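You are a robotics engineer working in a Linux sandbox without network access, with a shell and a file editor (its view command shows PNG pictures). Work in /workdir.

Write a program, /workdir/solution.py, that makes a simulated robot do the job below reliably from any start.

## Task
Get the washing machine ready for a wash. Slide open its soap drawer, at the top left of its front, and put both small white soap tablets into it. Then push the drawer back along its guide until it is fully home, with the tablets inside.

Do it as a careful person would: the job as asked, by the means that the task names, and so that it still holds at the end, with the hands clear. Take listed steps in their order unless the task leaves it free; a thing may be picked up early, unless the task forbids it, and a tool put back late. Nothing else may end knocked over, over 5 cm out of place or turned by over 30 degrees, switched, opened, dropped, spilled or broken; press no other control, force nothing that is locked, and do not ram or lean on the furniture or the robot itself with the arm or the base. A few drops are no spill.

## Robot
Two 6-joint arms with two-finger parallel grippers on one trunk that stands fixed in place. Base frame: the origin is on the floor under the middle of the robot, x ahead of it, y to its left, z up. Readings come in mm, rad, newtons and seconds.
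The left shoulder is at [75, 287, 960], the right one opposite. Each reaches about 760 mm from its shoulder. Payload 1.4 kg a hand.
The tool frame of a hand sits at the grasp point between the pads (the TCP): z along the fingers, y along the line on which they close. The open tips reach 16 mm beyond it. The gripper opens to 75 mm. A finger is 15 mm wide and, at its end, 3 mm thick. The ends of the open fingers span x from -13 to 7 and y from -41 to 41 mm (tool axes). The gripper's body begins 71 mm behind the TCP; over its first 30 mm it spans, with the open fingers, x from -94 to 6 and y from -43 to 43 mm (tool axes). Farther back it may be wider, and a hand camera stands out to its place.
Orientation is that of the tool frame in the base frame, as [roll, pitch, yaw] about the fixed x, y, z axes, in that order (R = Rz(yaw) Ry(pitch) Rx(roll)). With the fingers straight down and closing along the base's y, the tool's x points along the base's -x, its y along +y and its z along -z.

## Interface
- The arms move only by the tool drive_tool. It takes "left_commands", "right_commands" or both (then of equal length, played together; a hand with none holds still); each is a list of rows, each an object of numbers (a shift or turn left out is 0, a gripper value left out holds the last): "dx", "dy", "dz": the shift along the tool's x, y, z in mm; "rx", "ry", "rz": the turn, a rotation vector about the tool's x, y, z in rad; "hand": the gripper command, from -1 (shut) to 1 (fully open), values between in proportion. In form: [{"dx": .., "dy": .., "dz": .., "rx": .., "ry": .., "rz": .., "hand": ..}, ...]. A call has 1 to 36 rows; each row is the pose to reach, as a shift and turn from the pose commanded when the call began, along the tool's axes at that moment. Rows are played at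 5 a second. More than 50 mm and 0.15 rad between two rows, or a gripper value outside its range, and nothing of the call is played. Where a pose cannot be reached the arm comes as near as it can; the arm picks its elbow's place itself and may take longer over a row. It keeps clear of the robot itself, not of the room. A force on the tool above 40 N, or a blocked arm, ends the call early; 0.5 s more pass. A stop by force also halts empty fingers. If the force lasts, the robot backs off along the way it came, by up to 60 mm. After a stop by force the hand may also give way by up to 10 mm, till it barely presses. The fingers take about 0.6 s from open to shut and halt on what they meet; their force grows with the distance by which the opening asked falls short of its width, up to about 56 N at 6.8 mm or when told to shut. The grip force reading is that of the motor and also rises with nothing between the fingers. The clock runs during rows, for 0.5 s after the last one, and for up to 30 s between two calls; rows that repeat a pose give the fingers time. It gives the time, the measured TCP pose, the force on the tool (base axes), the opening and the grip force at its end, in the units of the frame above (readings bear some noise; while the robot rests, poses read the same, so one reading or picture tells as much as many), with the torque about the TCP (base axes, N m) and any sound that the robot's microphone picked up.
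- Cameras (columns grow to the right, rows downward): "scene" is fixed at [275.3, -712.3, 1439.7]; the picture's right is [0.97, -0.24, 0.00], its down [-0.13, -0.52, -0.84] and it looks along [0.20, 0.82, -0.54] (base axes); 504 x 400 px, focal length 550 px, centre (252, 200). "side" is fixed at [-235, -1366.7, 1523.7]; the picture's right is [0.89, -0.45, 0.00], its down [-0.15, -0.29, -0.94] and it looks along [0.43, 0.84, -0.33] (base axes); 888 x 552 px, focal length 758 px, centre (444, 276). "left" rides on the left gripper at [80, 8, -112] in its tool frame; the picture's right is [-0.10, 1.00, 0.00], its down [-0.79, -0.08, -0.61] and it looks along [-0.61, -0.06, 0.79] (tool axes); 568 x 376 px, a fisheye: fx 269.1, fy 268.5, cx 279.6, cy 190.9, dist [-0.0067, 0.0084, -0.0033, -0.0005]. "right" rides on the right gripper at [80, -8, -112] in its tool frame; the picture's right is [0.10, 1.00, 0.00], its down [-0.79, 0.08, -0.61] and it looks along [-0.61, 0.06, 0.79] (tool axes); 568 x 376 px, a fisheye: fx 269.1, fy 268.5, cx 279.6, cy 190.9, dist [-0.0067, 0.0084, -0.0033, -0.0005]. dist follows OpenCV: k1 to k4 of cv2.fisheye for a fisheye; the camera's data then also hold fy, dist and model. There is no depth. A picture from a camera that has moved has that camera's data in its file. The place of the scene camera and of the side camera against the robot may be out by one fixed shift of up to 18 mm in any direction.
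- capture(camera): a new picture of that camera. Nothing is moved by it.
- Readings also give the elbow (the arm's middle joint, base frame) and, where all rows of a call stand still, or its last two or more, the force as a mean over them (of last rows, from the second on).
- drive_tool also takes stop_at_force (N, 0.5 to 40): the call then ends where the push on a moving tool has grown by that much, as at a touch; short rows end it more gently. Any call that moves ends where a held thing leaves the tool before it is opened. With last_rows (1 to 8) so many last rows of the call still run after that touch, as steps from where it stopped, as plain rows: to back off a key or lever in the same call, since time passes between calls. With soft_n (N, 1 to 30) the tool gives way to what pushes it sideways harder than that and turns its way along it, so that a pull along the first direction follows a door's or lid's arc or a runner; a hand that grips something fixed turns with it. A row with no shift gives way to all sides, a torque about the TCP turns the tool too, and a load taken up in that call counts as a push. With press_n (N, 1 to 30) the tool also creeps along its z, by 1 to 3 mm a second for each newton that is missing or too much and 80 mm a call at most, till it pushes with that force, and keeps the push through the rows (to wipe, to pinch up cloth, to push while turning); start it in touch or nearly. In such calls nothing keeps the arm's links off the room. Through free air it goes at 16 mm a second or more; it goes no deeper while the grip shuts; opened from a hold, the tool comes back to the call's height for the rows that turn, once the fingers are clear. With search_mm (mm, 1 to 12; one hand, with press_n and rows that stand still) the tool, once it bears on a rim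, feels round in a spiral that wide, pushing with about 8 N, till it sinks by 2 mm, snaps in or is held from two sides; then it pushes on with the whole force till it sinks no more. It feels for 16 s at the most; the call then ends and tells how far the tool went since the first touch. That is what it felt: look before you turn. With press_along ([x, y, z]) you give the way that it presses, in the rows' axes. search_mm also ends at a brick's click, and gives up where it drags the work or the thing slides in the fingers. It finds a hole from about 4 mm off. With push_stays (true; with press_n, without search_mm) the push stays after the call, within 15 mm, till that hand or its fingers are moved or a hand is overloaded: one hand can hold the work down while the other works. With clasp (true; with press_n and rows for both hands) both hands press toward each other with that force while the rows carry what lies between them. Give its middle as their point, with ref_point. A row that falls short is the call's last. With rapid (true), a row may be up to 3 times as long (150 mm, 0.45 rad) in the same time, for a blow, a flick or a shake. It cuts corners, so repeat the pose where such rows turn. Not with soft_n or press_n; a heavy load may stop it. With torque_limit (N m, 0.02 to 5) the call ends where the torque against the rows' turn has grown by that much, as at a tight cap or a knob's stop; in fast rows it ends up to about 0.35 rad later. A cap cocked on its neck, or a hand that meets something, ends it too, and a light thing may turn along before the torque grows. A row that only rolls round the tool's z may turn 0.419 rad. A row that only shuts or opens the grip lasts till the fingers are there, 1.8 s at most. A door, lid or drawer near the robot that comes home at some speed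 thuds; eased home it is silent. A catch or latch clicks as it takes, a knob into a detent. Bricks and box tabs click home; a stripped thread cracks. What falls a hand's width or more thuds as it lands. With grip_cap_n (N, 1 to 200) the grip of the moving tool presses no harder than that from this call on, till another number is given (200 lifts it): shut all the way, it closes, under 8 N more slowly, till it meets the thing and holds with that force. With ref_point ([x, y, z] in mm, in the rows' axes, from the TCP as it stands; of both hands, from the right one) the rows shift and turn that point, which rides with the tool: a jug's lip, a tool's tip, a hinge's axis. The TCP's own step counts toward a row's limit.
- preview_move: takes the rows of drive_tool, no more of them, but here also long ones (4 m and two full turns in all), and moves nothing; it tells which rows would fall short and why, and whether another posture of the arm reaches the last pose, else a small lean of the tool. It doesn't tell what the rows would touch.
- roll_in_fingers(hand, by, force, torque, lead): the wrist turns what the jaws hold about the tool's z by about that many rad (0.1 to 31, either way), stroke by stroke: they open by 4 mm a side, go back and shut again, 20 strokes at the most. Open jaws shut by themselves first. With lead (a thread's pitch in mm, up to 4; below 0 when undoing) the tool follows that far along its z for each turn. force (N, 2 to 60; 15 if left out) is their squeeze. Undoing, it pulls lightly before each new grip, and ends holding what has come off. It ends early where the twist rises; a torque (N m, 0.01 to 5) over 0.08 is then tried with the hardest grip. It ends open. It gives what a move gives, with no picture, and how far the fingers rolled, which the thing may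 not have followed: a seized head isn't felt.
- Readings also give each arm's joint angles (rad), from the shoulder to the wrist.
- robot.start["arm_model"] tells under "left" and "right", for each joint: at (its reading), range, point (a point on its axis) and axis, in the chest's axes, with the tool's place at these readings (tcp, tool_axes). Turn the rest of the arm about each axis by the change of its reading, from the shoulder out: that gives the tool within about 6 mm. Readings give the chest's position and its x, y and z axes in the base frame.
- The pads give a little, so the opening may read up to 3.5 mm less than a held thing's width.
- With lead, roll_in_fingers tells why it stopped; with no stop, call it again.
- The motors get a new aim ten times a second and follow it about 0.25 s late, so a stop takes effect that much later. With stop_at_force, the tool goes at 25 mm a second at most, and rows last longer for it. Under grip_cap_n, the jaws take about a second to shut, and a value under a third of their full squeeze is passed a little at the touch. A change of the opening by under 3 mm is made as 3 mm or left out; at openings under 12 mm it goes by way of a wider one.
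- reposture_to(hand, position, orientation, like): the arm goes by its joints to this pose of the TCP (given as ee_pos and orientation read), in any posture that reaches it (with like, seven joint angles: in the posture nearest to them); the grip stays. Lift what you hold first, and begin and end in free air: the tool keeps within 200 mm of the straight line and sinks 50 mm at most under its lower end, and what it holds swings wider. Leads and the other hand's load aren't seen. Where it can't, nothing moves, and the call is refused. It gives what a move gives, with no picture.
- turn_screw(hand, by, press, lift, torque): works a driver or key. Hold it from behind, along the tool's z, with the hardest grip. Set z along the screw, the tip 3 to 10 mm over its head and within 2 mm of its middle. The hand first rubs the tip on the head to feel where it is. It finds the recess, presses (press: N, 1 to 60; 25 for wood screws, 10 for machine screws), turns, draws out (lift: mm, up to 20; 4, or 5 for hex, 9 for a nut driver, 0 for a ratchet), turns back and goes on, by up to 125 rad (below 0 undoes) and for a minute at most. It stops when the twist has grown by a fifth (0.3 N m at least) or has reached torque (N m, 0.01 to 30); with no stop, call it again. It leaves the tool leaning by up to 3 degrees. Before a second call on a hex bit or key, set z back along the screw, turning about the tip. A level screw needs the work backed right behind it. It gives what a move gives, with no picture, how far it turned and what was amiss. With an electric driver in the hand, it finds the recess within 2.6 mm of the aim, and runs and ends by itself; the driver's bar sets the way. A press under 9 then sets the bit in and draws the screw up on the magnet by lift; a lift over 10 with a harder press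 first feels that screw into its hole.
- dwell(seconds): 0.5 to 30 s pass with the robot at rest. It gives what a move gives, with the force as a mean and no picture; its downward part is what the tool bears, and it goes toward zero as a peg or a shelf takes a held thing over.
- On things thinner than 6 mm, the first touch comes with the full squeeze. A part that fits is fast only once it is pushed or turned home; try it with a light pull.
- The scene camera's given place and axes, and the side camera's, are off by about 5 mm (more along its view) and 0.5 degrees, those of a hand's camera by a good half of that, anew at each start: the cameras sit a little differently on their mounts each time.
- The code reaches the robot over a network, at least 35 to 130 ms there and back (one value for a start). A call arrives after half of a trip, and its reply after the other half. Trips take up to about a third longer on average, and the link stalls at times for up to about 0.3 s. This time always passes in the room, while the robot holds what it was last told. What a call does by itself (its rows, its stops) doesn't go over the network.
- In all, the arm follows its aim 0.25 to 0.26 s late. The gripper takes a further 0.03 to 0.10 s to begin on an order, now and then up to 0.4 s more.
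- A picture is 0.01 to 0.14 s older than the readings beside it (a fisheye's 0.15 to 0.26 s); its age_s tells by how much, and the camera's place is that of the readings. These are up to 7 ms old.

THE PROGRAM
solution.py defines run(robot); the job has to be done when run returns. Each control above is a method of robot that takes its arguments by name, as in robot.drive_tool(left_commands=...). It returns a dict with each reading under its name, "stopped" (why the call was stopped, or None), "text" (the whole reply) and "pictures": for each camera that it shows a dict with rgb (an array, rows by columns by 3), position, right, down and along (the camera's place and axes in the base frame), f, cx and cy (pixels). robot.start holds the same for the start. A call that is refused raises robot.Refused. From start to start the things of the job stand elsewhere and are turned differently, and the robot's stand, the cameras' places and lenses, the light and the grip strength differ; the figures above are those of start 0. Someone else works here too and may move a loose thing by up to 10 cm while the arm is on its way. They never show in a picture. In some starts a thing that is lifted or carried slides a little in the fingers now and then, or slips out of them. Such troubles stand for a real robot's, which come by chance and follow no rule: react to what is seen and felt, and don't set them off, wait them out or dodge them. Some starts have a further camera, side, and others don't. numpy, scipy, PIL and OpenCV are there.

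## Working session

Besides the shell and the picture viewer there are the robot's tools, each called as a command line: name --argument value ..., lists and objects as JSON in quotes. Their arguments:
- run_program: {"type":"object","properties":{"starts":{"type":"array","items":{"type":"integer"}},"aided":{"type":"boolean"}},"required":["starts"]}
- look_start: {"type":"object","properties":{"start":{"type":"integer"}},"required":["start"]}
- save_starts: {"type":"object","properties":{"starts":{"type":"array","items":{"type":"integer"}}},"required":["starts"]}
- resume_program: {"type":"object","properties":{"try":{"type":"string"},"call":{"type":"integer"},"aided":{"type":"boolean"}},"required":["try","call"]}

Start 0 reads:
t: 0.0
left_ee_pos: [261.3, 74.7, 1021.0]
left_orientation: [-3.133, -0.002, 3.14]
left_ft_force: [-0.1, -0.2, -0.1]
left_moment: [-0.03, 0.0, 0.01]
left_finger_gap: 74.9
left_grip_force: 0.0
left_joint angles: [0.74, 0.246, 0.0, 1.386, 1.508, 1.564, 0.737]
left_elbow: [121.9, 243.1, 1216.0]
right_ee_pos: [289.2, -163.3, 1020.3]
right_orientation: [3.133, -0.002, -3.136]
right_ft_force: [0.2, -0.7, 0.0]
right_moment: [0.0, 0.01, -0.03]
right_finger_gap: 74.9
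right_grip_force: 0.1
right_joint angles: [0.459, 0.136, 0.0, 1.52, 1.484, 1.562, 0.456]
right_elbow: [109.9, -274.8, 1222.2]
chest position: [0.0, -0.1, 960.0]
chest axes: [[1.0, 0.0004, 0.0], [-0.0004, 1.0, 0.0], [0.0, 0.0, 1.0]]
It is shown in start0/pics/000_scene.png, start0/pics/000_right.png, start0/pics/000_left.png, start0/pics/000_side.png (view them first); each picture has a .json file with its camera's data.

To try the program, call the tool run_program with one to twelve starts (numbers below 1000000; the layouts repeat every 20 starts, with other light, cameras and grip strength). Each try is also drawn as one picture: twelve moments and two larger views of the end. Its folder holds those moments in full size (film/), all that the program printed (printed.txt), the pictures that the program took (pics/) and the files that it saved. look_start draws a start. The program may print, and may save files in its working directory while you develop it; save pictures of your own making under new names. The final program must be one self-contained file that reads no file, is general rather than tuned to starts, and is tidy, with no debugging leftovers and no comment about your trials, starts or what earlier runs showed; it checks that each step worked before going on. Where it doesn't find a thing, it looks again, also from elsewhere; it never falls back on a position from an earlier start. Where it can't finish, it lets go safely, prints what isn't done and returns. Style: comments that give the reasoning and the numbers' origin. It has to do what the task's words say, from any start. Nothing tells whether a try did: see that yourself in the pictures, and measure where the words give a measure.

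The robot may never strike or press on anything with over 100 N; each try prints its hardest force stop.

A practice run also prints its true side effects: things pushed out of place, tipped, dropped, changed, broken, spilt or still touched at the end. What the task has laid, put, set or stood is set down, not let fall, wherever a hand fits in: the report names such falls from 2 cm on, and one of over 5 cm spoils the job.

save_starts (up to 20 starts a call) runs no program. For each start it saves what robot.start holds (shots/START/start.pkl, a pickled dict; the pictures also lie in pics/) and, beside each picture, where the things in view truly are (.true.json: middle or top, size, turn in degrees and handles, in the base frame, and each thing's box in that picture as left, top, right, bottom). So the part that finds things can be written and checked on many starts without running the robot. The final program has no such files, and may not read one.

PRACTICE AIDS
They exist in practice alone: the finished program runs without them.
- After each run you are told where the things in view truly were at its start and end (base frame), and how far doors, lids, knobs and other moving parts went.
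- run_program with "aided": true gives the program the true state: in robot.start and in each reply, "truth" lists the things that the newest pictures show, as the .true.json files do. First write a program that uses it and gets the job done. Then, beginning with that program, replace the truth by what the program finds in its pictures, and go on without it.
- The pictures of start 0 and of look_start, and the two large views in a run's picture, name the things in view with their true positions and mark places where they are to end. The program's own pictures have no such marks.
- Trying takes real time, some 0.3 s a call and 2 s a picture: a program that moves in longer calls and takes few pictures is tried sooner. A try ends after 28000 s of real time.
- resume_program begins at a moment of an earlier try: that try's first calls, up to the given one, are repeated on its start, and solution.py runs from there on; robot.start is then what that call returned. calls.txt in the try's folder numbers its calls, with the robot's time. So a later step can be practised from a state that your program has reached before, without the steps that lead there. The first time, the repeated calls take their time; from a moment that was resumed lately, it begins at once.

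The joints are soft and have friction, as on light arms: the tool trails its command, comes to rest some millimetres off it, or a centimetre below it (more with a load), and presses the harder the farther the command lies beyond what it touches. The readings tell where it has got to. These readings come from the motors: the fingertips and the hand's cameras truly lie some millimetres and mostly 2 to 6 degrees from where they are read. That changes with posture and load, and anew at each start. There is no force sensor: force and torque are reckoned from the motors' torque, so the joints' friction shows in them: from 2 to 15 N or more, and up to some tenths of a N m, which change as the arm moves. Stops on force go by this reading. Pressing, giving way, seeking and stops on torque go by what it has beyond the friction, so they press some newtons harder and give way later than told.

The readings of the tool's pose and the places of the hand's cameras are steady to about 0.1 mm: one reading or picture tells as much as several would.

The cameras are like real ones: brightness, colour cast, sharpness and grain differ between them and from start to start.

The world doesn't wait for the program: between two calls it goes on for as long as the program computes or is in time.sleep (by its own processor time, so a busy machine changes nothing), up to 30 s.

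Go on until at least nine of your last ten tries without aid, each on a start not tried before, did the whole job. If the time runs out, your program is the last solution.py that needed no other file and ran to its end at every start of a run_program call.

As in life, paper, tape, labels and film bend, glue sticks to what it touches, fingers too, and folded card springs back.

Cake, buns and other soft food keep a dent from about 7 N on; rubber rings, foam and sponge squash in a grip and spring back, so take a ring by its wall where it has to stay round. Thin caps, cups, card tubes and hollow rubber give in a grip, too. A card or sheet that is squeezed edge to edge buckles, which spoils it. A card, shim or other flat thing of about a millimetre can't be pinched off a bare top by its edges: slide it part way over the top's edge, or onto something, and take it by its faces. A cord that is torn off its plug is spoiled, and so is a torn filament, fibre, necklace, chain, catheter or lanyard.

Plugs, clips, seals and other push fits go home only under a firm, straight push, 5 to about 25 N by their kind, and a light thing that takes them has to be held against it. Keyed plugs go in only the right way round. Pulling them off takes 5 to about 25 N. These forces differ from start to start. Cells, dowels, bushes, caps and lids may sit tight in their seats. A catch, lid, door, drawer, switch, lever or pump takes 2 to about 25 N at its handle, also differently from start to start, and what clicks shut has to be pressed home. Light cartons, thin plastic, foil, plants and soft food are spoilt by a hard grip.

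```bash
cd /workdir; ls -laR . | head -50; for f in start0/pics/*.json; do echo $f; cat $f; echo; done; nproc; free -g; python3 -c "import cv2, scipy, numpy; print(cv2.__version__, scipy.__version__, numpy.__version__)"; python3 --version
```

```text
.:
total 16
drwxr-xr-x  4 agent agent 4096 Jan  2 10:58 .
drwxr-xr-x 22 root  root  4096 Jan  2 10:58 ..
drwxr-xr-x  2 agent agent 4096 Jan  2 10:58 pics
drwxr-xr-x  3 agent agent 4096 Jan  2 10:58 start0

./pics:
total 8
drwxr-xr-x 2 agent agent 4096 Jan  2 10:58 .
drwxr-xr-x 4 agent agent 4096 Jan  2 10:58 ..

./start0:
total 12
drwxr-xr-x 3 agent agent 4096 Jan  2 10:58 .
drwxr-xr-x 4 agent agent 4096 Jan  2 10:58 ..
drwxr-xr-x 2 agent agent 4096 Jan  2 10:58 pics

./start0/pics:
total 1456
drwxr-xr-x 2 agent agent   4096 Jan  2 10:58 .
drwxr-xr-x 3 agent agent   4096 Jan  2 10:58 ..
-rw-r--r-- 1 agent agent    275 Jan  1  1970 000_left.json
-rw-r--r-- 1 agent agent 265250 Jan  1  1970 000_left.png
-rw-r--r-- 1 agent agent    274 Jan  1  1970 000_right.json
-rw-r--r-- 1 agent agent 288085 Jan  1  1970 000_right.png
-rw-r--r-- 1 agent agent    195 Jan  1  1970 000_scene.json
-rw-r--r-- 1 agent agent 230133 Jan  1  1970 000_scene.png
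-rw-r--r-- 1 agent agent    198 Jan  1  1970 000_side.json
-rw-r--r-- 1 agent agent 672338 Jan  1  1970 000_side.png
start0/pics/000_left.json
{"position": [181.6, 83.8, 1132.1], "right": [0.0977, 0.9952, -0.0093], "down": [0.7873, -0.0715, 0.6124], "along": [0.6087, -0.0672, -0.7905], "f": 269.1, "cx": 279.6, "cy": 190.9, "fy": 268.5, "dist": [-0.0067, 0.0084, -0.0033, -0.0005], "model": "fisheye", "age_s": 0.202}
start0/pics/000_right.json
{"position": [209.7, -172.9, 1131.9], "right": [-0.1038, 0.9946, 0.007], "down": [0.7865, 0.0777, 0.6127], "along": [0.6089, 0.0691, -0.7902], "f": 269.1, "cx": 279.6, "cy": 190.9, "fy": 268.5, "dist": [-0.0067, 0.0084, -0.0033, -0.0005], "model": "fisheye", "age_s": 0.245}
start0/pics/000_scene.json
{"position": [275.3, -712.3, 1439.7], "right": [0.9703, -0.2417, 0.0], "down": [-0.1296, -0.52, -0.8443], "along": [0.2041, 0.8192, -0.5359], "f": 549.5, "cx": 252.0, "cy": 200.0, "age_s": 0.087}
start0/pics/000_side.json
{"position": [-235.0, -1366.7, 1523.7], "right": [0.8912, -0.4535, 0.0], "down": [-0.1485, -0.2919, -0.9449], "along": [0.4285, 0.8421, -0.3275], "f": 758.3, "cx": 444.0, "cy": 276.0, "age_s": 0.11}
2
               total        used        free      shared  buff/cache   available
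Mem:               3           0           3           0           0           3
Swap:              0           0           0
4.12.0 1.16.1 2.3.5
Python 3.13.15
```

View /workdir/start0/pics/000_scene.png

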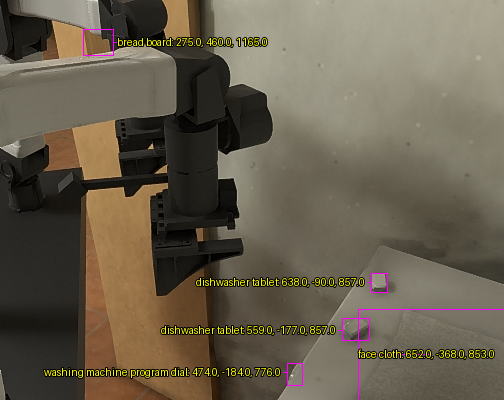

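View /workdir/start0/pics/000_side.png

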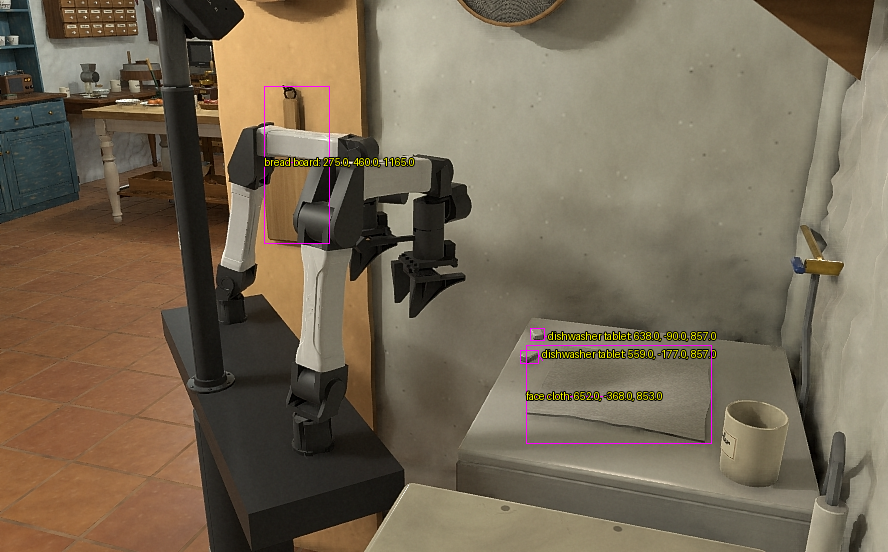

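View /workdir/start0/pics/000_left.png

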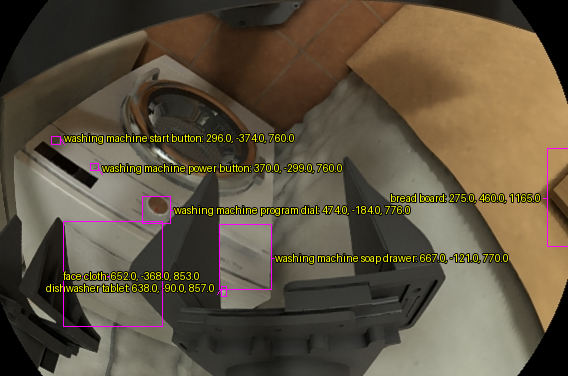

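View /workdir/start0/pics/000_right.png

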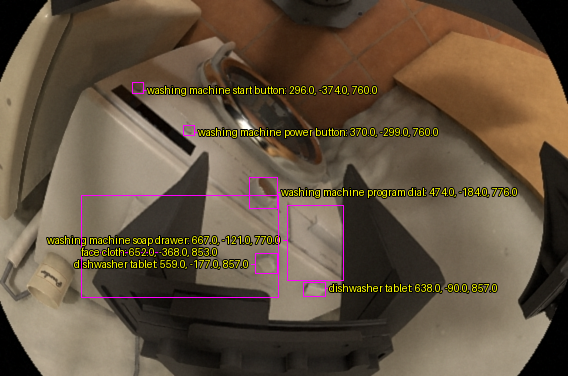

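save_starts --starts '[0,1,2,3,4,5,6,7,8,9,10,11,12,13,14,15,16,17,18,19]'

```text
shots/0: start.pkl, pics/000_scene.true.json, pics/000_right.true.json, pics/000_left.true.json, pics/000_side.true.json
shots/1: start.pkl, pics/000_scene.true.json, pics/000_right.true.json, pics/000_left.true.json, pics/000_side.true.json
shots/2: start.pkl, pics/000_scene.true.json, pics/000_right.true.json, pics/000_left.true.json, pics/000_side.true.json
shots/3: start.pkl, pics/000_scene.true.json, pics/000_right.true.json, pics/000_left.true.json, pics/000_side.true.json
shots/4: start.pkl, pics/000_scene.true.json, pics/000_right.true.json, pics/000_left.true.json, pics/000_side.true.json
shots/5: start.pkl, pics/000_scene.true.json, pics/000_right.true.json, pics/000_left.true.json, pics/000_side.true.json
shots/6: start.pkl, pics/000_scene.true.json, pics/000_right.true.json, pics/000_left.true.json, pics/000_side.true.json
shots/7: start.pkl, pics/000_scene.true.json, pics/000_right.true.json, pics/000_left.true.json, pics/000_side.true.json
shots/8: start.pkl, pics/000_scene.true.json, pics/000_right.true.json, pics/000_left.true.json, pics/000_side.true.json
shots/9: start.pkl, pics/000_scene.true.json, pics/000_right.true.json, pics/000_left.true.json, pics/000_side.true.json
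shots/10: start.pkl, pics/000_scene.true.json, pics/000_right.true.json, pics/000_left.true.json, pics/000_side.true.json
shots/11: start.pkl, pics/000_scene.true.json, pics/000_right.true.json, pics/000_left.true.json, pics/000_side.true.json
shots/12: start.pkl, pics/000_scene.true.json, pics/000_right.true.json, pics/000_left.true.json, pics/000_side.true.json
shots/13: start.pkl, pics/000_scene.true.json, pics/000_right.true.json, pics/000_left.true.json, pics/000_side.true.json
shots/14: start.pkl, pics/000_scene.true.json, pics/000_right.true.json, pics/000_left.true.json, pics/000_side.true.json
shots/15: start.pkl, pics/000_scene.true.json, pics/000_right.true.json, pics/000_left.true.json, pics/000_side.true.json
shots/16: start.pkl, pics/000_scene.true.json, pics/000_right.true.json, pics/000_left.true.json, pics/000_side.true.json
shots/17: start.pkl, pics/000_scene.true.json, pics/000_right.true.json, pics/000_left.true.json, pics/000_side.true.json
shots/18: start.pkl, pics/000_scene.true.json, pics/000_right.true.json, pics/000_left.true.json, pics/000_side.true.json
shots/19: start.pkl, pics/000_scene.true.json, pics/000_right.true.json, pics/000_left.true.json, pics/000_side.true.json
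```

```bash
cd /workdir; ls shots/0 shots/0/pics; cat shots/0/pics/000_right.true.json; echo; cat shots/0/pics/000_side.true.json; python3 -c "
import pickle
s=pickle.load(open('shots/0/start.pkl','rb'))
for k,v in s.items():
    if k=='pictures':
        for c,p in v.items(): print(c,{a:(b if a!='rgb' else b.shape) for a,b in p.items()})
    else: print(k,v)
"
```

```text
shots/0:
pics
start.pkl

shots/0/pics:
000_left.json
000_left.png
000_left.true.json
000_right.json
000_right.png
000_right.true.json
000_scene.json
000_scene.png
000_scene.true.json
000_side.json
000_side.png
000_side.true.json
{"time_s": 0.0, "things": [{"name": "washing machine soap drawer", "centre": [667.0, -121.0, 770.0], "handles": [[595.0, -44.0, 751.0]], "moves": "slides", "axis": [-0.71, 0.71, 0.0], "now": 0.0, "shut_open": [0.0, 200.0], "box": [287, 205, 343, 280]}, {"name": "dishwasher tablet", "centre": [638.0, -90.0, 857.0], "size": [36.0, 24.0, 14.0], "yaw": -112.0, "tilt": 0, "foot_top_z": [850.0, 864.0], "box": [303, 282, 325, 296]}, {"name": "dishwasher tablet", "centre": [559.0, -177.0, 857.0], "size": [36.0, 24.0, 14.0], "yaw": -159.0, "tilt": 0, "foot_top_z": [850.0, 864.0], "box": [255, 253, 277, 273]}, {"name": "washing machine power button", "centre": [370.0, -299.0, 760.0], "handles": [[369.0, -298.0, 760.0]], "moves": "slides", "axis": [0.71, -0.71, 0.0], "now": -0.0, "shut_open": [0.0, 2.0], "box": [183, 125, 194, 135]}, {"name": "washing machine program dial", "centre": [474.0, -184.0, 776.0], "handles": [[473.0, -183.0, 776.0]], "moves": "turns", "axis": [0.71, -0.71, 0.0], "pivot": [482.0, -191.0, 776.0], "now": -0.0, "shut_open": [0.0, 315.0], "box": [249, 177, 277, 208]}, {"name": "washing machine start button", "centre": [296.0, -374.0, 760.0], "handles": [[295.0, -373.0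, 760.0]], "moves": "slides", "axis": [0.71, -0.71, 0.0], "now": -0.0, "shut_open": [0.0, 2.0], "box": [132, 82, 143, 93]}, {"name": "bread board", "centre": [275.0, 460.0, 1165.0], "size": [180.0, 392.0, 18.0], "yaw": -45.0, "tilt": 90, "foot_top_z": [969.0, 1361.0], "handles": [[276.0, 460.0, 1279.0]]}, {"name": "face cloth", "centre": [652.0, -368.0, 853.0], "corners": [[863.0, -372.0, 853.0], [651.0, -156.0, 853.0], [430.0, -365.0, 853.0], [642.0, -581.0, 853.0]], "top_z": 855.0, "own_corners": [[430.0, -365.0, 853.0], [642.0, -581.0, 853.0], [863.0, -372.0, 853.0], [651.0, -156.0, 853.0]], "lies_open": 1.0, "box": [81, 195, 278, 297]}]}
{"time_s": 0.0, "things": [{"name": "washing machine soap drawer", "centre": [667.0, -121.0, 770.0], "handles": [[595.0, -44.0, 751.0]], "moves": "slides", "axis": [-0.71, 0.71, 0.0], "now": 0.0, "shut_open": [0.0, 200.0]}, {"name": "dishwasher tablet", "centre": [638.0, -90.0, 857.0], "size": [36.0, 24.0, 14.0], "yaw": -112.0, "tilt": 0, "foot_top_z": [850.0, 864.0], "box": [530, 328, 544, 340]}, {"name": "dishwasher tablet", "centre": [559.0, -177.0, 857.0], "size": [36.0, 24.0, 14.0], "yaw": -159.0, "tilt": 0, "foot_top_z": [850.0, 864.0], "box": [520, 350, 538, 363]}, {"name": "washing machine power button", "centre": [370.0, -299.0, 760.0], "handles": [[369.0, -298.0, 760.0]], "moves": "slides", "axis": [0.71, -0.71, 0.0], "now": -0.0, "shut_open": [0.0, 2.0]}, {"name": "washing machine program dial", "centre": [474.0, -184.0, 776.0], "handles": [[473.0, -183.0, 776.0]], "moves": "turns", "axis": [0.71, -0.71, 0.0], "pivot": [482.0, -191.0, 776.0], "now": -0.0, "shut_open": [0.0, 315.0]}, {"name": "washing machine start button", "centre": [296.0, -374.0, 760.0], "handles": [[295.0, -373.0, 760.0]], "moves": "slides", "axis": [0.71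, -0.71, 0.0], "now": -0.0, "shut_open": [0.0, 2.0]}, {"name": "bread board", "centre": [275.0, 460.0, 1165.0], "size": [180.0, 392.0, 18.0], "yaw": -45.0, "tilt": 90, "foot_top_z": [969.0, 1361.0], "handles": [[276.0, 460.0, 1279.0]], "box": [264, 86, 329, 243]}, {"name": "face cloth", "centre": [652.0, -368.0, 853.0], "corners": [[863.0, -372.0, 853.0], [651.0, -156.0, 853.0], [430.0, -365.0, 853.0], [642.0, -581.0, 853.0]], "top_z": 855.0, "own_corners": [[430.0, -365.0, 853.0], [642.0, -581.0, 853.0], [863.0, -372.0, 853.0], [651.0, -156.0, 853.0]], "lies_open": 1.0, "box": [526, 345, 711, 443]}]}stopped None
text t: 0.0
left_ee_pos: [261.3, 74.7, 1021.0]
left_orientation: [-3.133, -0.002, 3.14]
left_ft_force: [-0.1, -0.2, -0.1]
left_moment: [-0.03, 0.0, 0.01]
left_finger_gap: 74.9
left_grip_force: 0.0
left_joint angles: [0.74, 0.246, 0.0, 1.386, 1.508, 1.564, 0.737]
left_elbow: [121.9, 243.1, 1216.0]
right_ee_pos: [289.2, -163.3, 1020.3]
right_orientation: [3.133, -0.002, -3.136]
right_ft_force: [0.2, -0.7, 0.0]
right_moment: [0.0, 0.01, -0.03]
right_finger_gap: 74.9
right_grip_force: 0.1
right_joint angles: [0.459, 0.136, 0.0, 1.52, 1.484, 1.562, 0.456]
right_elbow: [109.9, -274.8, 1222.2]
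chest position: [0.0, -0.1, 960.0]
chest axes: [[1.0, 0.0004, 0.0], [-0.0004, 1.0, 0.0], [0.0, 0.0, 1.0]]
t 0.0
left_ee_pos [261.3, 74.7, 1021.0]
left_orientation [-3.133, -0.002, 3.14]
left_ft_force [-0.1, -0.2, -0.1]
left_moment [-0.03, 0.0, 0.01]
left_finger_gap 74.9
left_grip_force 0.0
left_joint angles [0.74, 0.246, 0.0, 1.386, 1.508, 1.564, 0.737]
left_elbow [121.9, 243.1, 1216.0]
right_ee_pos [289.2, -163.3, 1020.3]
right_orientation [3.133, -0.002, -3.136]
right_ft_force [0.2, -0.7, 0.0]
right_moment [0.0, 0.01, -0.03]
right_finger_gap 74.9
right_grip_force 0.1
right_joint angles [0.459, 0.136, 0.0, 1.52, 1.484, 1.562, 0.456]
right_elbow [109.9, -274.8, 1222.2]
chest position [0.0, -0.1, 960.0]
chest axes [[1.0, 0.0004, 0.0], [-0.0004, 1.0, 0.0], [0.0, 0.0, 1.0]]
scene {'position': array([ 275.3, -712.3, 1439.7]), 'right': array([ 0.9703, -0.2417,  0.    ]), 'down': array([-0.1296, -0.52  , -0.8443]), 'along': array([ 0.2041,  0.8192, -0.5359]), 'f': 549.5, 'cx': 252.0, 'cy': 200.0, 'age_s': 0.087, 'rgb': (400, 504, 3)}
right {'position': array([ 209.7, -172.9, 1131.9]), 'right': array([-0.1038,  0.9946,  0.007 ]), 'down': array([0.7865, 0.0777, 0.6127]), 'along': array([ 0.6089,  0.0691, -0.7902]), 'f': 269.1, 'cx': 279.6, 'cy': 190.9, 'fy': 268.5, 'dist': array([-0.0067,  0.0084, -0.0033, -0.0005]), 'model': 'fisheye', 'age_s': 0.245, 'rgb': (376, 568, 3)}
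left {'position': array([ 181.6,   83.8, 1132.1]), 'right': array([ 0.0977,  0.9952, -0.0093]), 'down': array([ 0.7873, -0.0715,  0.6124]), 'along': array([ 0.6087, -0.0672, -0.7905]), 'f': 269.1, 'cx': 279.6, 'cy': 190.9, 'fy': 268.5, 'dist': array([-0.0067,  0.0084, -0.0033, -0.0005]), 'model': 'fisheye', 'age_s': 0.202, 'rgb': (376, 568, 3)}
side {'position': array([ -235. , -1366.7,  1523.7]), 'right': array([ 0.8912, -0.4535,  0.    ]), 'down': array([-0.1485, -0.2919, -0.9449]), 'along': array([ 0.4285,  0.8421, -0.3275]), 'f': 758.3, 'cx': 444.0, 'cy': 276.0, 'age_s': 0.11, 'rgb': (552, 888, 3)}
arm_model {'left': {'at': [0.73915, 0.24557, 0.0, 1.38509, 1.50709, 1.56347, 0.7367], 'range': [[-2.58309, 3.01942], [-1.53589, 2.05949], [0.0, 0.0], [0.03491, 3.05433], [-1.53589, 1.53589], [0.03491, 3.10669], [-2.05949, 2.05949]], 'point': [[60.0, 300.0, -40.9], [74.8, 286.5, 0.0], [74.8, 286.5, 0.0], [122.2, 243.3, 256.1], [305.6, 76.1, 301.3], [335.0, 49.3, 227.5], [305.7, 75.6, 192.0]], 'axis': [[0.0, 0.0, -1.0], [0.6737, 0.739, 0.0], [0.0, 0.0, 0.0], [0.6737, 0.739, 0.0], [0.6737, 0.739, 0.0], [0.739, -0.6737, 0.0038], [0.0021, 0.0079, 1.0]], 'slides': [False, False, False, False, False, False, False], 'tcp': [261.5, 74.7, 61.1], 'tool_axes': [[-1.0, 0.0026, 0.002], [0.0025, 1.0, -0.008], [-0.0021, -0.0079, -1.0]]}, 'right': {'at': [0.45937, 0.13561, 0.0, 1.52071, 1.48318, 1.56242, 0.45536], 'range': [[-2.58309, 3.01942], [-1.53589, 2.05949], [0.0, 0.0], [0.03491, 3.05433], [-1.53589, 1.53589], [0.03491, 3.10669], [-2.05949, 2.05949]], 'point': [[60.0, -300.0, -40.9], [77.9, -291.1, 0.0], [77.9, -291.1, 0.0], [109.9, -275.3, 261.6], [333.3, -164.8, 300.4], [368.8, -147.2, 226.5], [333.4, -164.4, 191.1]], 'axis': [[0.0, 0.0, 1.0], [-0.4434, 0.8963, 0.0], [0.0, 0.0, 0.0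], [-0.4434, 0.8963, 0.0], [-0.4434, 0.8963, 0.0], [-0.8963, -0.4434, -0.0021], [-0.0019, 0.0085, -1.0]], 'slides': [False, False, False, False, False, False, False], 'tcp': [289.1, -163.5, 60.2], 'tool_axes': [[-1.0, -0.0041, 0.0018], [-0.0041, 1.0, 0.0085], [-0.0019, 0.0085, -1.0]]}}
```

```bash
cd /workdir; cat > summ.py <<'E'
import pickle, json, glob, numpy as np, cv2
for i in range(20):
    s=pickle.load(open(f'shots/{i}/start.pkl','rb'))
    th={}
    for f in glob.glob(f'shots/{i}/pics/*.true.json'):
        for t in json.load(open(f))['things']:
            th[(t['name'],tuple(t['centre']))]=t
    print('==',i,[k for k in ('scene','side') if k in s or k in s.get('pictures',{})], 'L',s['left_ee_pos'],'R',s['right_ee_pos'],s['chest position'])
    for (n,c),t in sorted(th.items()):
        if 'button' in n: continue
        print('   ',n,c,{k:v for k,v in t.items() if k in('handles','axis','yaw','size','shut_open')})
E
python3 summ.py; python3 -c "
import pickle
s=pickle.load(open('/workdir/shots/0/start.pkl','rb')); print(type(s), s.keys())"
```

```text
== 0 ['scene', 'side'] L [261.3, 74.7, 1021.0] R [289.2, -163.3, 1020.3] [0.0, -0.1, 960.0]
    bread board (275.0, 460.0, 1165.0) {'size': [180.0, 392.0, 18.0], 'yaw': -45.0, 'handles': [[276.0, 460.0, 1279.0]]}
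    dishwasher tablet (559.0, -177.0, 857.0) {'size': [36.0, 24.0, 14.0], 'yaw': -159.0}
    dishwasher tablet (638.0, -90.0, 857.0) {'size': [36.0, 24.0, 14.0], 'yaw': -112.0}
    face cloth (652.0, -368.0, 853.0) {}
    washing machine program dial (474.0, -184.0, 776.0) {'handles': [[473.0, -183.0, 776.0]], 'axis': [0.71, -0.71, 0.0], 'shut_open': [0.0, 315.0]}
    washing machine soap drawer (667.0, -121.0, 770.0) {'handles': [[595.0, -44.0, 751.0]], 'axis': [-0.71, 0.71, 0.0], 'shut_open': [0.0, 200.0]}
== 1 ['scene', 'side'] L [257.8, 86.7, 1020.6] R [276.6, -186.4, 1020.1] [-0.0, 0.0, 960.0]
    bread board (311.0, 424.0, 1165.0) {'size': [180.0, 392.0, 18.0], 'yaw': -45.0, 'handles': [[311.0, 425.0, 1279.0]]}
    dishwasher tablet (613.0, -191.0, 857.0) {'size': [36.0, 24.0, 14.0], 'yaw': -126.0}
    dishwasher tablet (687.0, -109.0, 857.0) {'size': [36.0, 24.0, 14.0], 'yaw': 113.0}
    washing machine program dial (510.0, -219.0, 776.0) {'handles': [[508.0, -218.0, 776.0]], 'axis': [0.71, -0.71, 0.0], 'shut_open': [0.0, 315.0]}
    washing machine soap drawer (702.0, -156.0, 770.0) {'handles': [[631.0, -79.0, 751.0]], 'axis': [-0.71, 0.71, 0.0], 'shut_open': [0.0, 200.0]}
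== 2 ['scene', 'side'] L [257.0, 94.7, 1020.1] R [300.0, -145.8, 1020.5] [0.1, -0.0, 960.4]
    bread board (381.0, 424.0, 1165.0) {'size': [180.0, 392.0, 18.0], 'yaw': -45.0, 'handles': [[382.0, 425.0, 1279.0]]}
    dishwasher tablet (663.0, -207.0, 857.0) {'size': [36.0, 24.0, 14.0], 'yaw': 119.0}
    dishwasher tablet (735.0, -135.0, 857.0) {'size': [36.0, 24.0, 14.0], 'yaw': 10.0}
    washing machine program dial (580.0, -219.0, 776.0) {'handles': [[579.0, -218.0, 776.0]], 'axis': [0.71, -0.71, 0.0], 'shut_open': [0.0, 315.0]}
    washing machine soap drawer (773.0, -156.0, 770.0) {'handles': [[701.0, -79.0, 751.0]], 'axis': [-0.71, 0.71, 0.0], 'shut_open': [0.0, 200.0]}
== 3 ['scene', 'side'] L [300.4, 144.9, 1020.9] R [256.9, -466.3, 1017.0] [0.1, -0.1, 960.1]
    bread board (346.0, 460.0, 1165.0) {'size': [180.0, 392.0, 18.0], 'yaw': -45.0, 'handles': [[347.0, 460.0, 1279.0]]}
    dishwasher tablet (682.0, -125.0, 857.0) {'size': [36.0, 24.0, 14.0], 'yaw': 75.0}
    dishwasher tablet (721.0, -99.0, 857.0) {'size': [36.0, 24.0, 14.0], 'yaw': -45.0}
    washing machine soap drawer (737.0, -121.0, 770.0) {'handles': [[666.0, -44.0, 751.0]], 'axis': [-0.71, 0.71, 0.0], 'shut_open': [0.0, 200.0]}
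== 4 ['scene', 'side'] L [299.9, 143.4, 1020.2] R [257.2, -466.9, 1016.9] [-0.0, 0.1, 959.9]
    bread board (346.0, 460.0, 1165.0) {'size': [180.0, 392.0, 18.0], 'yaw': -45.0, 'handles': [[347.0, 460.0, 1279.0]]}
    dishwasher tablet (685.0, -134.0, 857.0) {'size': [36.0, 24.0, 14.0], 'yaw': 75.0}
    dishwasher tablet (735.0, -92.0, 857.0) {'size': [36.0, 24.0, 14.0], 'yaw': -65.0}
    washing machine soap drawer (737.0, -121.0, 770.0) {'handles': [[666.0, -44.0, 751.0]], 'axis': [-0.71, 0.71, 0.0], 'shut_open': [0.0, 200.0]}
== 5 ['scene', 'side'] L [299.8, 244.0, 1033.7] R [319.6, -230.0, 1020.1] [-0.1, -0.1, 959.9]
    bread board (276.0, 389.0, 1165.0) {'size': [180.0, 392.0, 18.0], 'yaw': -45.0, 'handles': [[276.0, 389.0, 1279.0]]}
    dishwasher tablet (556.0, -249.0, 857.0) {'size': [36.0, 24.0, 14.0], 'yaw': -110.0}
    dishwasher tablet (612.0, -167.0, 857.0) {'size': [36.0, 24.0, 14.0], 'yaw': 73.0}
    face cloth (652.0, -439.0, 853.0) {}
    washing machine program dial (474.0, -255.0, 776.0) {'handles': [[473.0, -254.0, 776.0]], 'axis': [0.71, -0.71, 0.0], 'shut_open': [0.0, 315.0]}
    washing machine soap drawer (667.0, -192.0, 770.0) {'handles': [[595.0, -115.0, 751.0]], 'axis': [-0.71, 0.71, 0.0], 'shut_open': [0.0, 200.0]}
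== 6 ['scene', 'side'] L [258.3, 93.0, 1021.8] R [285.0, -168.6, 1019.9] [-0.0, -0.1, 960.1]
    bread board (346.0, 460.0, 1165.0) {'size': [180.0, 392.0, 18.0], 'yaw': -45.0, 'handles': [[347.0, 460.0, 1279.0]]}
    dishwasher tablet (674.0, -157.0, 857.0) {'size': [36.0, 24.0, 14.0], 'yaw': 92.0}
    dishwasher tablet (732.0, -119.0, 857.0) {'size': [36.0, 24.0, 14.0], 'yaw': 175.0}
    washing machine program dial (545.0, -184.0, 776.0) {'handles': [[544.0, -183.0, 776.0]], 'axis': [0.71, -0.71, 0.0], 'shut_open': [0.0, 315.0]}
    washing machine soap drawer (737.0, -121.0, 770.0) {'handles': [[666.0, -44.0, 751.0]], 'axis': [-0.71, 0.71, 0.0], 'shut_open': [0.0, 200.0]}
== 7 ['scene', 'side'] L [298.3, 244.8, 1019.1] R [286.0, -169.9, 1019.7] [-0.1, 0.0, 960.0]
    bread board (346.0, 389.0, 1165.0) {'size': [180.0, 392.0, 18.0], 'yaw': -45.0, 'handles': [[347.0, 389.0, 1279.0]]}
    dishwasher tablet (661.0, -251.0, 857.0) {'size': [36.0, 24.0, 14.0], 'yaw': -140.0}
    dishwasher tablet (740.0, -172.0, 857.0) {'size': [36.0, 24.0, 14.0], 'yaw': -124.0}
    washing machine program dial (545.0, -255.0, 776.0) {'handles': [[544.0, -253.0, 776.0]], 'axis': [0.71, -0.71, 0.0], 'shut_open': [0.0, 315.0]}
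    washing machine soap drawer (737.0, -192.0, 770.0) {'handles': [[666.0, -114.0, 751.0]], 'axis': [-0.71, 0.71, 0.0], 'shut_open': [0.0, 200.0]}
== 8 ['scene', 'side'] L [257.3, 94.4, 1020.1] R [247.0, -475.5, 1019.8] [-0.1, 0.1, 959.9]
    bread board (346.0, 459.0, 1165.0) {'size': [180.0, 392.0, 18.0], 'yaw': -45.0, 'handles': [[347.0, 460.0, 1279.0]]}
    dishwasher tablet (609.0, -213.0, 857.0) {'size': [36.0, 24.0, 14.0], 'yaw': -85.0}
    dishwasher tablet (718.0, -106.0, 857.0) {'size': [36.0, 24.0, 14.0], 'yaw': -22.0}
    washing machine soap drawer (737.0, -121.0, 770.0) {'handles': [[666.0, -44.0, 751.0]], 'axis': [-0.71, 0.71, 0.0], 'shut_open': [0.0, 200.0]}
== 9 ['scene', 'side'] L [266.2, 63.6, 1020.8] R [298.4, -157.4, 1023.6] [0.1, -0.2, 960.0]
    bread board (311.0, 424.0, 1165.0) {'size': [180.0, 392.0, 18.0], 'yaw': -45.0, 'handles': [[311.0, 425.0, 1279.0]]}
    dishwasher tablet (564.0, -229.0, 857.0) {'size': [36.0, 24.0, 14.0], 'yaw': 24.0}
    dishwasher tablet (675.0, -133.0, 857.0) {'size': [36.0, 24.0, 14.0], 'yaw': -102.0}
    washing machine program dial (510.0, -219.0, 776.0) {'handles': [[508.0, -218.0, 776.0]], 'axis': [0.71, -0.71, 0.0], 'shut_open': [0.0, 315.0]}
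    washing machine soap drawer (702.0, -156.0, 770.0) {'handles': [[631.0, -79.0, 751.0]], 'axis': [-0.71, 0.71, 0.0], 'shut_open': [0.0, 200.0]}
== 10 ['scene', 'side'] L [259.3, 79.9, 1021.0] R [245.1, -483.7, 1018.7] [-0.2, -0.1, 959.9]
    bread board (381.0, 424.0, 1165.0) {'size': [180.0, 392.0, 18.0], 'yaw': -45.0, 'handles': [[382.0, 425.0, 1279.0]]}
    dishwasher tablet (677.0, -195.0, 857.0) {'size': [36.0, 24.0, 14.0], 'yaw': 134.0}
    dishwasher tablet (723.0, -122.0, 857.0) {'size': [36.0, 24.0, 14.0], 'yaw': 115.0}
    washing machine soap drawer (773.0, -156.0, 770.0) {'handles': [[701.0, -79.0, 751.0]], 'axis': [-0.71, 0.71, 0.0], 'shut_open': [0.0, 200.0]}
== 11 ['scene', 'side'] L [253.2, 101.3, 1021.4] R [257.6, -470.9, 1018.4] [-0.0, 0.0, 960.2]
    bread board (346.0, 459.0, 1165.0) {'size': [180.0, 392.0, 18.0], 'yaw': -45.0, 'handles': [[347.0, 460.0, 1279.0]]}
    dishwasher tablet (682.0, -146.0, 857.0) {'size': [36.0, 24.0, 14.0], 'yaw': 107.0}
    dishwasher tablet (742.0, -103.0, 857.0) {'size': [36.0, 24.0, 14.0], 'yaw': -125.0}
    washing machine soap drawer (737.0, -121.0, 770.0) {'handles': [[666.0, -44.0, 751.0]], 'axis': [-0.71, 0.71, 0.0], 'shut_open': [0.0, 200.0]}
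== 12 ['scene', 'side'] L [266.4, 60.4, 1021.0] R [275.5, -188.1, 1019.8] [-0.1, -0.0, 960.1]
    bread board (240.0, 424.0, 1165.0) {'size': [180.0, 392.0, 18.0], 'yaw': -45.0, 'handles': [[241.0, 425.0, 1279.0]]}
    dishwasher tablet (582.0, -180.0, 857.0) {'size': [36.0, 24.0, 14.0], 'yaw': -40.0}
    dishwasher tablet (629.0, -130.0, 857.0) {'size': [36.0, 24.0, 14.0], 'yaw': 151.0}
    face cloth (617.0, -403.0, 853.0) {}
    washing machine program dial (439.0, -219.0, 776.0) {'handles': [[438.0, -218.0, 776.0]], 'axis': [0.71, -0.71, 0.0], 'shut_open': [0.0, 315.0]}
    washing machine soap drawer (631.0, -156.0, 770.0) {'handles': [[560.0, -79.0, 751.0]], 'axis': [-0.71, 0.71, 0.0], 'shut_open': [0.0, 200.0]}
== 13 ['scene', 'side'] L [254.5, 94.9, 1020.6] R [296.3, -152.2, 1020.5] [0.2, 0.1, 960.0]
    bread board (311.0, 424.0, 1165.0) {'size': [180.0, 392.0, 18.0], 'yaw': -45.0, 'handles': [[311.0, 425.0, 1279.0]]}
    dishwasher tablet (607.0, -225.0, 857.0) {'size': [36.0, 24.0, 14.0], 'yaw': -79.0}
    dishwasher tablet (705.0, -139.0, 857.0) {'size': [36.0, 24.0, 14.0], 'yaw': -121.0}
    washing machine program dial (510.0, -219.0, 776.0) {'handles': [[508.0, -218.0, 776.0]], 'axis': [0.71, -0.71, 0.0], 'shut_open': [0.0, 315.0]}
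    washing machine soap drawer (702.0, -156.0, 770.0) {'handles': [[631.0, -79.0, 751.0]], 'axis': [-0.71, 0.71, 0.0], 'shut_open': [0.0, 200.0]}
== 14 ['scene', 'side'] L [256.3, 94.0, 1020.1] R [287.6, -167.9, 1020.1] [-0.0, 0.1, 960.0]
    bread board (240.0, 424.0, 1165.0) {'size': [180.0, 392.0, 18.0], 'yaw': -45.0, 'handles': [[241.0, 425.0, 1279.0]]}
    dishwasher tablet (567.0, -161.0, 857.0) {'size': [36.0, 24.0, 14.0], 'yaw': 69.0}
    dishwasher tablet (615.0, -134.0, 857.0) {'size': [36.0, 24.0, 14.0], 'yaw': -45.0}
    face cloth (617.0, -403.0, 853.0) {}
    washing machine program dial (439.0, -219.0, 776.0) {'handles': [[438.0, -218.0, 776.0]], 'axis': [0.71, -0.71, 0.0], 'shut_open': [0.0, 315.0]}
    washing machine soap drawer (631.0, -156.0, 770.0) {'handles': [[560.0, -79.0, 751.0]], 'axis': [-0.71, 0.71, 0.0], 'shut_open': [0.0, 200.0]}
== 15 ['scene', 'side'] L [299.4, 244.3, 1033.7] R [273.1, -192.4, 1020.1] [-0.0, -0.1, 960.1]
    bread board (275.0, 389.0, 1165.0) {'size': [180.0, 392.0, 18.0], 'yaw': -44.0, 'handles': [[276.0, 389.0, 1279.0]]}
    dishwasher tablet (551.0, -244.0, 857.0) {'size': [36.0, 24.0, 14.0], 'yaw': 100.0}
    dishwasher tablet (650.0, -152.0, 857.0) {'size': [36.0, 24.0, 14.0], 'yaw': 133.0}
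    washing machine program dial (474.0, -255.0, 776.0) {'handles': [[473.0, -253.0, 776.0]], 'axis': [0.71, -0.71, 0.0], 'shut_open': [0.0, 315.0]}
    washing machine soap drawer (667.0, -192.0, 770.0) {'handles': [[595.0, -114.0, 751.0]], 'axis': [-0.71, 0.71, 0.0], 'shut_open': [0.0, 200.0]}
== 16 ['scene', 'side'] L [253.3, 98.8, 1020.6] R [245.6, -477.8, 1017.6] [0.0, -0.1, 960.1]
    bread board (311.0, 424.0, 1165.0) {'size': [180.0, 392.0, 18.0], 'yaw': -45.0, 'handles': [[311.0, 425.0, 1279.0]]}
    dishwasher tablet (641.0, -178.0, 857.0) {'size': [36.0, 24.0, 14.0], 'yaw': 171.0}
    dishwasher tablet (688.0, -149.0, 857.0) {'size': [36.0, 24.0, 14.0], 'yaw': 88.0}
    washing machine program dial (510.0, -219.0, 776.0) {'handles': [[508.0, -218.0, 776.0]], 'axis': [0.71, -0.71, 0.0], 'shut_open': [0.0, 315.0]}
    washing machine soap drawer (702.0, -156.0, 770.0) {'handles': [[631.0, -79.0, 751.0]], 'axis': [-0.71, 0.71, 0.0], 'shut_open': [0.0, 200.0]}
== 17 ['scene', 'side'] L [250.4, 110.5, 1020.1] R [286.0, -171.9, 1019.7] [0.1, -0.0, 960.0]
    bread board (346.0, 460.0, 1165.0) {'size': [180.0, 392.0, 18.0], 'yaw': -45.0, 'handles': [[347.0, 460.0, 1279.0]]}
    dishwasher tablet (643.0, -174.0, 857.0) {'size': [36.0, 24.0, 14.0], 'yaw': -141.0}
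    dishwasher tablet (709.0, -84.0, 857.0) {'size': [36.0, 24.0, 14.0], 'yaw': -8.0}
    washing machine program dial (545.0, -184.0, 776.0) {'handles': [[544.0, -183.0, 776.0]], 'axis': [0.71, -0.71, 0.0], 'shut_open': [0.0, 315.0]}
    washing machine soap drawer (737.0, -121.0, 770.0) {'handles': [[666.0, -44.0, 751.0]], 'axis': [-0.71, 0.71, 0.0], 'shut_open': [0.0, 200.0]}
== 18 ['scene', 'side'] L [255.2, 90.6, 1021.8] R [279.2, -179.9, 1019.7] [0.0, 0.1, 959.9]
    bread board (311.0, 424.0, 1165.0) {'size': [180.0, 392.0, 18.0], 'yaw': -45.0, 'handles': [[311.0, 425.0, 1279.0]]}
    dishwasher tablet (564.0, -239.0, 857.0) {'size': [36.0, 24.0, 14.0], 'yaw': -24.0}
    dishwasher tablet (652.0, -128.0, 857.0) {'size': [36.0, 24.0, 14.0], 'yaw': 125.0}
    washing machine program dial (510.0, -219.0, 776.0) {'handles': [[508.0, -218.0, 776.0]], 'axis': [0.71, -0.71, 0.0], 'shut_open': [0.0, 315.0]}
    washing machine soap drawer (702.0, -156.0, 770.0) {'handles': [[631.0, -79.0, 751.0]], 'axis': [-0.71, 0.71, 0.0], 'shut_open': [0.0, 200.0]}
== 19 ['scene', 'side'] L [259.1, 89.7, 1020.3] R [231.8, -494.4, 1019.7] [0.0, 0.0, 960.0]
    bread board (275.0, 389.0, 1165.0) {'size': [180.0, 392.0, 18.0], 'yaw': -45.0, 'handles': [[276.0, 389.0, 1279.0]]}
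    dishwasher tablet (585.0, -237.0, 857.0) {'size': [36.0, 24.0, 14.0], 'yaw': 12.0}
    dishwasher tablet (663.0, -177.0, 857.0) {'size': [36.0, 24.0, 14.0], 'yaw': 131.0}
    washing machine program dial (474.0, -255.0, 776.0) {'handles': [[473.0, -253.0, 776.0]], 'axis': [0.71, -0.71, 0.0], 'shut_open': [0.0, 315.0]}
    washing machine soap drawer (667.0, -192.0, 770.0) {'handles': [[595.0, -114.0, 751.0]], 'axis': [-0.71, 0.71, 0.0], 'shut_open': [0.0, 200.0]}
<class 'dict'> dict_keys(['stopped', 'text', 't', 'left_ee_pos', 'left_orientation', 'left_ft_force', 'left_moment', 'left_finger_gap', 'left_grip_force', 'left_joint angles', 'left_elbow', 'right_ee_pos', 'right_orientation', 'right_ft_force', 'right_moment', 'right_finger_gap', 'right_grip_force', 'right_joint angles', 'right_elbow', 'chest position', 'chest axes', 'pictures', 'arm_model'])
```

```bash
cd /workdir; cat > mont.py <<'E'
import pickle, numpy as np, cv2
for cam,sc in (('scene',0.8),('right',0.7),('left',0.7),('side',0.45)):
    ims=[]
    for i in range(20):
        s=pickle.load(open(f'shots/{i}/start.pkl','rb'))
        im=s['pictures'][cam]['rgb'][:,:,::-1]
        im=cv2.resize(im,(400,int(400*im.shape[0]/im.shape[1])),interpolation=cv2.INTER_AREA).copy()
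        cv2.putText(im,str(i),(5,20),0,0.7,(0,255,255),2)
        ims.append(im)
        if cam in('scene','side'): 
            p=s['pictures'][cam]; print(cam,i,p['rgb'].shape,p['position'],p['along'],p['f'])
        else:
            p=s['pictures'][cam]; print(cam,i,p['rgb'].shape,p['f'],p['cx'],p['cy'],p.get('dist'))
    h=max(i.shape[0] for i in ims)
    ims=[np.pad(i,((0,h-i.shape[0]),(0,0),(0,0))) for i in ims]
    cv2.imwrite(f'pics/m_{cam}.png',np.vstack([np.hstack(ims[r*5:r*5+5]) for r in range(4)]))
E
python3 mont.py
```

```text
scene 0 (400, 504, 3) [ 275.3 -712.3 1439.7] [ 0.2041  0.8192 -0.5359] 549.5
scene 1 (400, 504, 3) [  97.2 -726.3 1369.3] [ 0.4288  0.7997 -0.4203] 549.5
scene 2 (400, 504, 3) [ 176.8  399.9 1568.8] [ 0.4334 -0.5632 -0.7036] 537.1
scene 3 (400, 504, 3) [ -49.7  700.7 1771.7] [ 0.386  -0.661  -0.6435] 549.5
scene 4 (400, 504, 3) [  84.2  740.9 1784.7] [ 0.345  -0.6073 -0.7157] 549.5
scene 5 (400, 504, 3) [ 217.1 -813.1 1369.7] [ 0.2553  0.8568 -0.4481] 549.5
scene 6 (400, 504, 3) [ 295.6 -549.2 1627. ] [ 0.3218  0.6186 -0.7168] 549.5
scene 7 (400, 504, 3) [ 102.3 -674.3 1497.3] [ 0.4755  0.6866 -0.5499] 549.5
scene 8 (400, 504, 3) [  36.3 -966.1 1864.1] [ 0.3179  0.6382 -0.7012] 549.5
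scene 9 (400, 504, 3) [  84.4  528.7 1876.7] [ 0.3409 -0.5509 -0.7618] 549.5
scene 10 (400, 504, 3) [  58.4 -981.7 1893.4] [ 0.3123  0.6245 -0.7159] 549.5
scene 11 (400, 504, 3) [  61.5 -966.6 1863.7] [ 0.3041  0.6429 -0.703 ] 549.5
scene 12 (400, 504, 3) [ 168.2 -668.1 1485. ] [ 0.3028  0.7608 -0.574 ] 549.5
scene 13 (400, 504, 3) [  95.1  529.8 1352.7] [ 0.4849 -0.7414 -0.4638] 549.5
scene 14 (400, 504, 3) [ 188.3 -704.1 1432.3] [ 0.2699  0.8125 -0.5168] 549.5
scene 15 (400, 504, 3) [  94.2 -961.5 1729.8] [ 0.3312  0.7192 -0.6108] 549.5
scene 16 (400, 504, 3) [  47.6 -824.5 1978.4] [ 0.2778  0.5231 -0.8057] 549.5
scene 17 (400, 504, 3) [ 161.9 -741.7 1376.4] [ 0.3831  0.8212 -0.4229] 549.5
scene 18 (400, 504, 3) [ 263.2 -665.4 1535. ] [ 0.2434  0.719  -0.651 ] 549.5
scene 19 (400, 504, 3) [-220.6  976.3 1943.2] [ 0.3712 -0.7093 -0.5993] 549.5
right 0 (376, 568, 3) 269.1 279.6 190.9 [-0.0067  0.0084 -0.0033 -0.0005]
right 1 (376, 568, 3) 269.1 279.6 190.9 [-0.0067  0.0084 -0.0033 -0.0005]
right 2 (376, 568, 3) 269.1 279.6 190.9 [-0.0067  0.0084 -0.0033 -0.0005]
right 3 (376, 568, 3) 269.1 279.6 190.9 [-0.0067  0.0084 -0.0033 -0.0005]
right 4 (376, 568, 3) 269.1 279.6 190.9 [-0.0067  0.0084 -0.0033 -0.0005]
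right 5 (376, 568, 3) 269.1 279.6 190.9 [-0.0067  0.0084 -0.0033 -0.0005]
right 6 (376, 568, 3) 269.1 279.6 190.9 [-0.0067  0.0084 -0.0033 -0.0005]
right 7 (376, 568, 3) 269.1 279.6 190.9 [-0.0067  0.0084 -0.0033 -0.0005]
right 8 (376, 568, 3) 269.1 279.6 190.9 [-0.0067  0.0084 -0.0033 -0.0005]
right 9 (376, 568, 3) 269.1 279.6 190.9 [-0.0067  0.0084 -0.0033 -0.0005]
right 10 (376, 568, 3) 269.1 279.6 190.9 [-0.0067  0.0084 -0.0033 -0.0005]
right 11 (376, 568, 3) 269.1 279.6 190.9 [-0.0067  0.0084 -0.0033 -0.0005]
right 12 (376, 568, 3) 269.1 279.6 190.9 [-0.0067  0.0084 -0.0033 -0.0005]
right 13 (376, 568, 3) 269.1 279.6 190.9 [-0.0067  0.0084 -0.0033 -0.0005]
right 14 (376, 568, 3) 269.1 279.6 190.9 [-0.0067  0.0084 -0.0033 -0.0005]
right 15 (376, 568, 3) 269.1 279.6 190.9 [-0.0067  0.0084 -0.0033 -0.0005]
right 16 (376, 568, 3) 269.1 279.6 190.9 [-0.0067  0.0084 -0.0033 -0.0005]
right 17 (376, 568, 3) 269.1 279.6 190.9 [-0.0067  0.0084 -0.0033 -0.0005]
right 18 (376, 568, 3) 269.1 279.6 190.9 [-0.0067  0.0084 -0.0033 -0.0005]
right 19 (376, 568, 3) 269.1 279.6 190.9 [-0.0067  0.0084 -0.0033 -0.0005]
left 0 (376, 568, 3) 269.1 279.6 190.9 [-0.0067  0.0084 -0.0033 -0.0005]
left 1 (376, 568, 3) 269.1 279.6 190.9 [-0.0067  0.0084 -0.0033 -0.0005]
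left 2 (376, 568, 3) 269.1 279.6 190.9 [-0.0067  0.0084 -0.0033 -0.0005]
left 3 (376, 568, 3) 269.1 279.6 190.9 [-0.0067  0.0084 -0.0033 -0.0005]
left 4 (376, 568, 3) 269.1 279.6 190.9 [-0.0067  0.0084 -0.0033 -0.0005]
left 5 (376, 568, 3) 269.1 279.6 190.9 [-0.0067  0.0084 -0.0033 -0.0005]
left 6 (376, 568, 3) 269.1 279.6 190.9 [-0.0067  0.0084 -0.0033 -0.0005]
left 7 (376, 568, 3) 269.1 279.6 190.9 [-0.0067  0.0084 -0.0033 -0.0005]
left 8 (376, 568, 3) 269.1 279.6 190.9 [-0.0067  0.0084 -0.0033 -0.0005]
left 9 (376, 568, 3) 269.1 279.6 190.9 [-0.0067  0.0084 -0.0033 -0.0005]
left 10 (376, 568, 3) 269.1 279.6 190.9 [-0.0067  0.0084 -0.0033 -0.0005]
left 11 (376, 568, 3) 269.1 279.6 190.9 [-0.0067  0.0084 -0.0033 -0.0005]
left 12 (376, 568, 3) 269.1 279.6 190.9 [-0.0067  0.0084 -0.0033 -0.0005]
left 13 (376, 568, 3) 269.1 279.6 190.9 [-0.0067  0.0084 -0.0033 -0.0005]
left 14 (376, 568, 3) 269.1 279.6 190.9 [-0.0067  0.0084 -0.0033 -0.0005]
left 15 (376, 568, 3) 269.1 279.6 190.9 [-0.0067  0.0084 -0.0033 -0.0005]
left 16 (376, 568, 3) 269.1 279.6 190.9 [-0.0067  0.0084 -0.0033 -0.0005]
left 17 (376, 568, 3) 269.1 279.6 190.9 [-0.0067  0.0084 -0.0033 -0.0005]
left 18 (376, 568, 3) 269.1 279.6 190.9 [-0.0067  0.0084 -0.0033 -0.0005]
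left 19 (376, 568, 3) 269.1 279.6 190.9 [-0.0067  0.0084 -0.0033 -0.0005]
side 0 (552, 888, 3) [ -235.  -1366.7  1523.7] [ 0.4285  0.8421 -0.3275] 758.3
side 1 (552, 888, 3) [ -99.9  910.6 1191.5] [ 0.4998 -0.8416 -0.205 ] 758.3
side 2 (552, 888, 3) [ 156.9 -841.8 1144.3] [ 0.422   0.8894 -0.1757] 758.3
side 3 (552, 888, 3) [  89.9 -977.4 1230.4] [ 0.388   0.8935 -0.2263] 758.3
side 4 (552, 888, 3) [-104.1 -888.4 1130.6] [ 0.5606  0.8157 -0.1428] 758.3
side 5 (552, 888, 3) [ -333.2 -1003.   1176.7] [ 0.6144  0.7723 -0.1615] 758.3
side 6 (552, 888, 3) [-102.5 -646.8 1129.1] [ 0.7253  0.6685 -0.1644] 758.3
side 7 (552, 888, 3) [-367.2 -953.7 1201.9] [ 0.6644  0.7261 -0.1769] 758.3
side 8 (552, 888, 3) [ 109.6  679.7 1179.2] [ 0.4435 -0.8557 -0.2667] 758.3
side 9 (552, 888, 3) [ -45.6 -707.5 1122.8] [ 0.6481  0.7443 -0.161 ] 758.3
side 10 (552, 888, 3) [ -76.7  881.8 1458.9] [ 0.4878 -0.7791 -0.3938] 758.3
side 11 (552, 888, 3) [-269.  -736.6 1148.5] [ 0.7261  0.6695 -0.1569] 758.3
side 12 (552, 888, 3) [  43.6  603.5 1218.4] [ 0.4465 -0.8345 -0.3229] 758.3
side 13 (552, 888, 3) [ -33.2 -715.4 1125.8] [ 0.6469  0.7444 -0.1653] 758.3
side 14 (552, 888, 3) [-380.5 -893.3 1193.5] [ 0.6552  0.7368 -0.1668] 758.3
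side 15 (552, 888, 3) [-157.1 -709.8 1098.2] [ 0.6551  0.7439 -0.132 ] 758.3
side 16 (552, 888, 3) [  92.   627.8 1246.9] [ 0.455  -0.8235 -0.3388] 758.3
side 17 (552, 888, 3) [-364.2 -907.2 1125.1] [ 0.6734  0.7298 -0.1182] 758.3
side 18 (552, 888, 3) [-377.8 -800.6 1390. ] [ 0.699   0.6379 -0.3232] 758.3
side 19 (552, 888, 3) [-344.7 -739.3 1084.6] [ 0.7729  0.6255 -0.1062] 758.3
```

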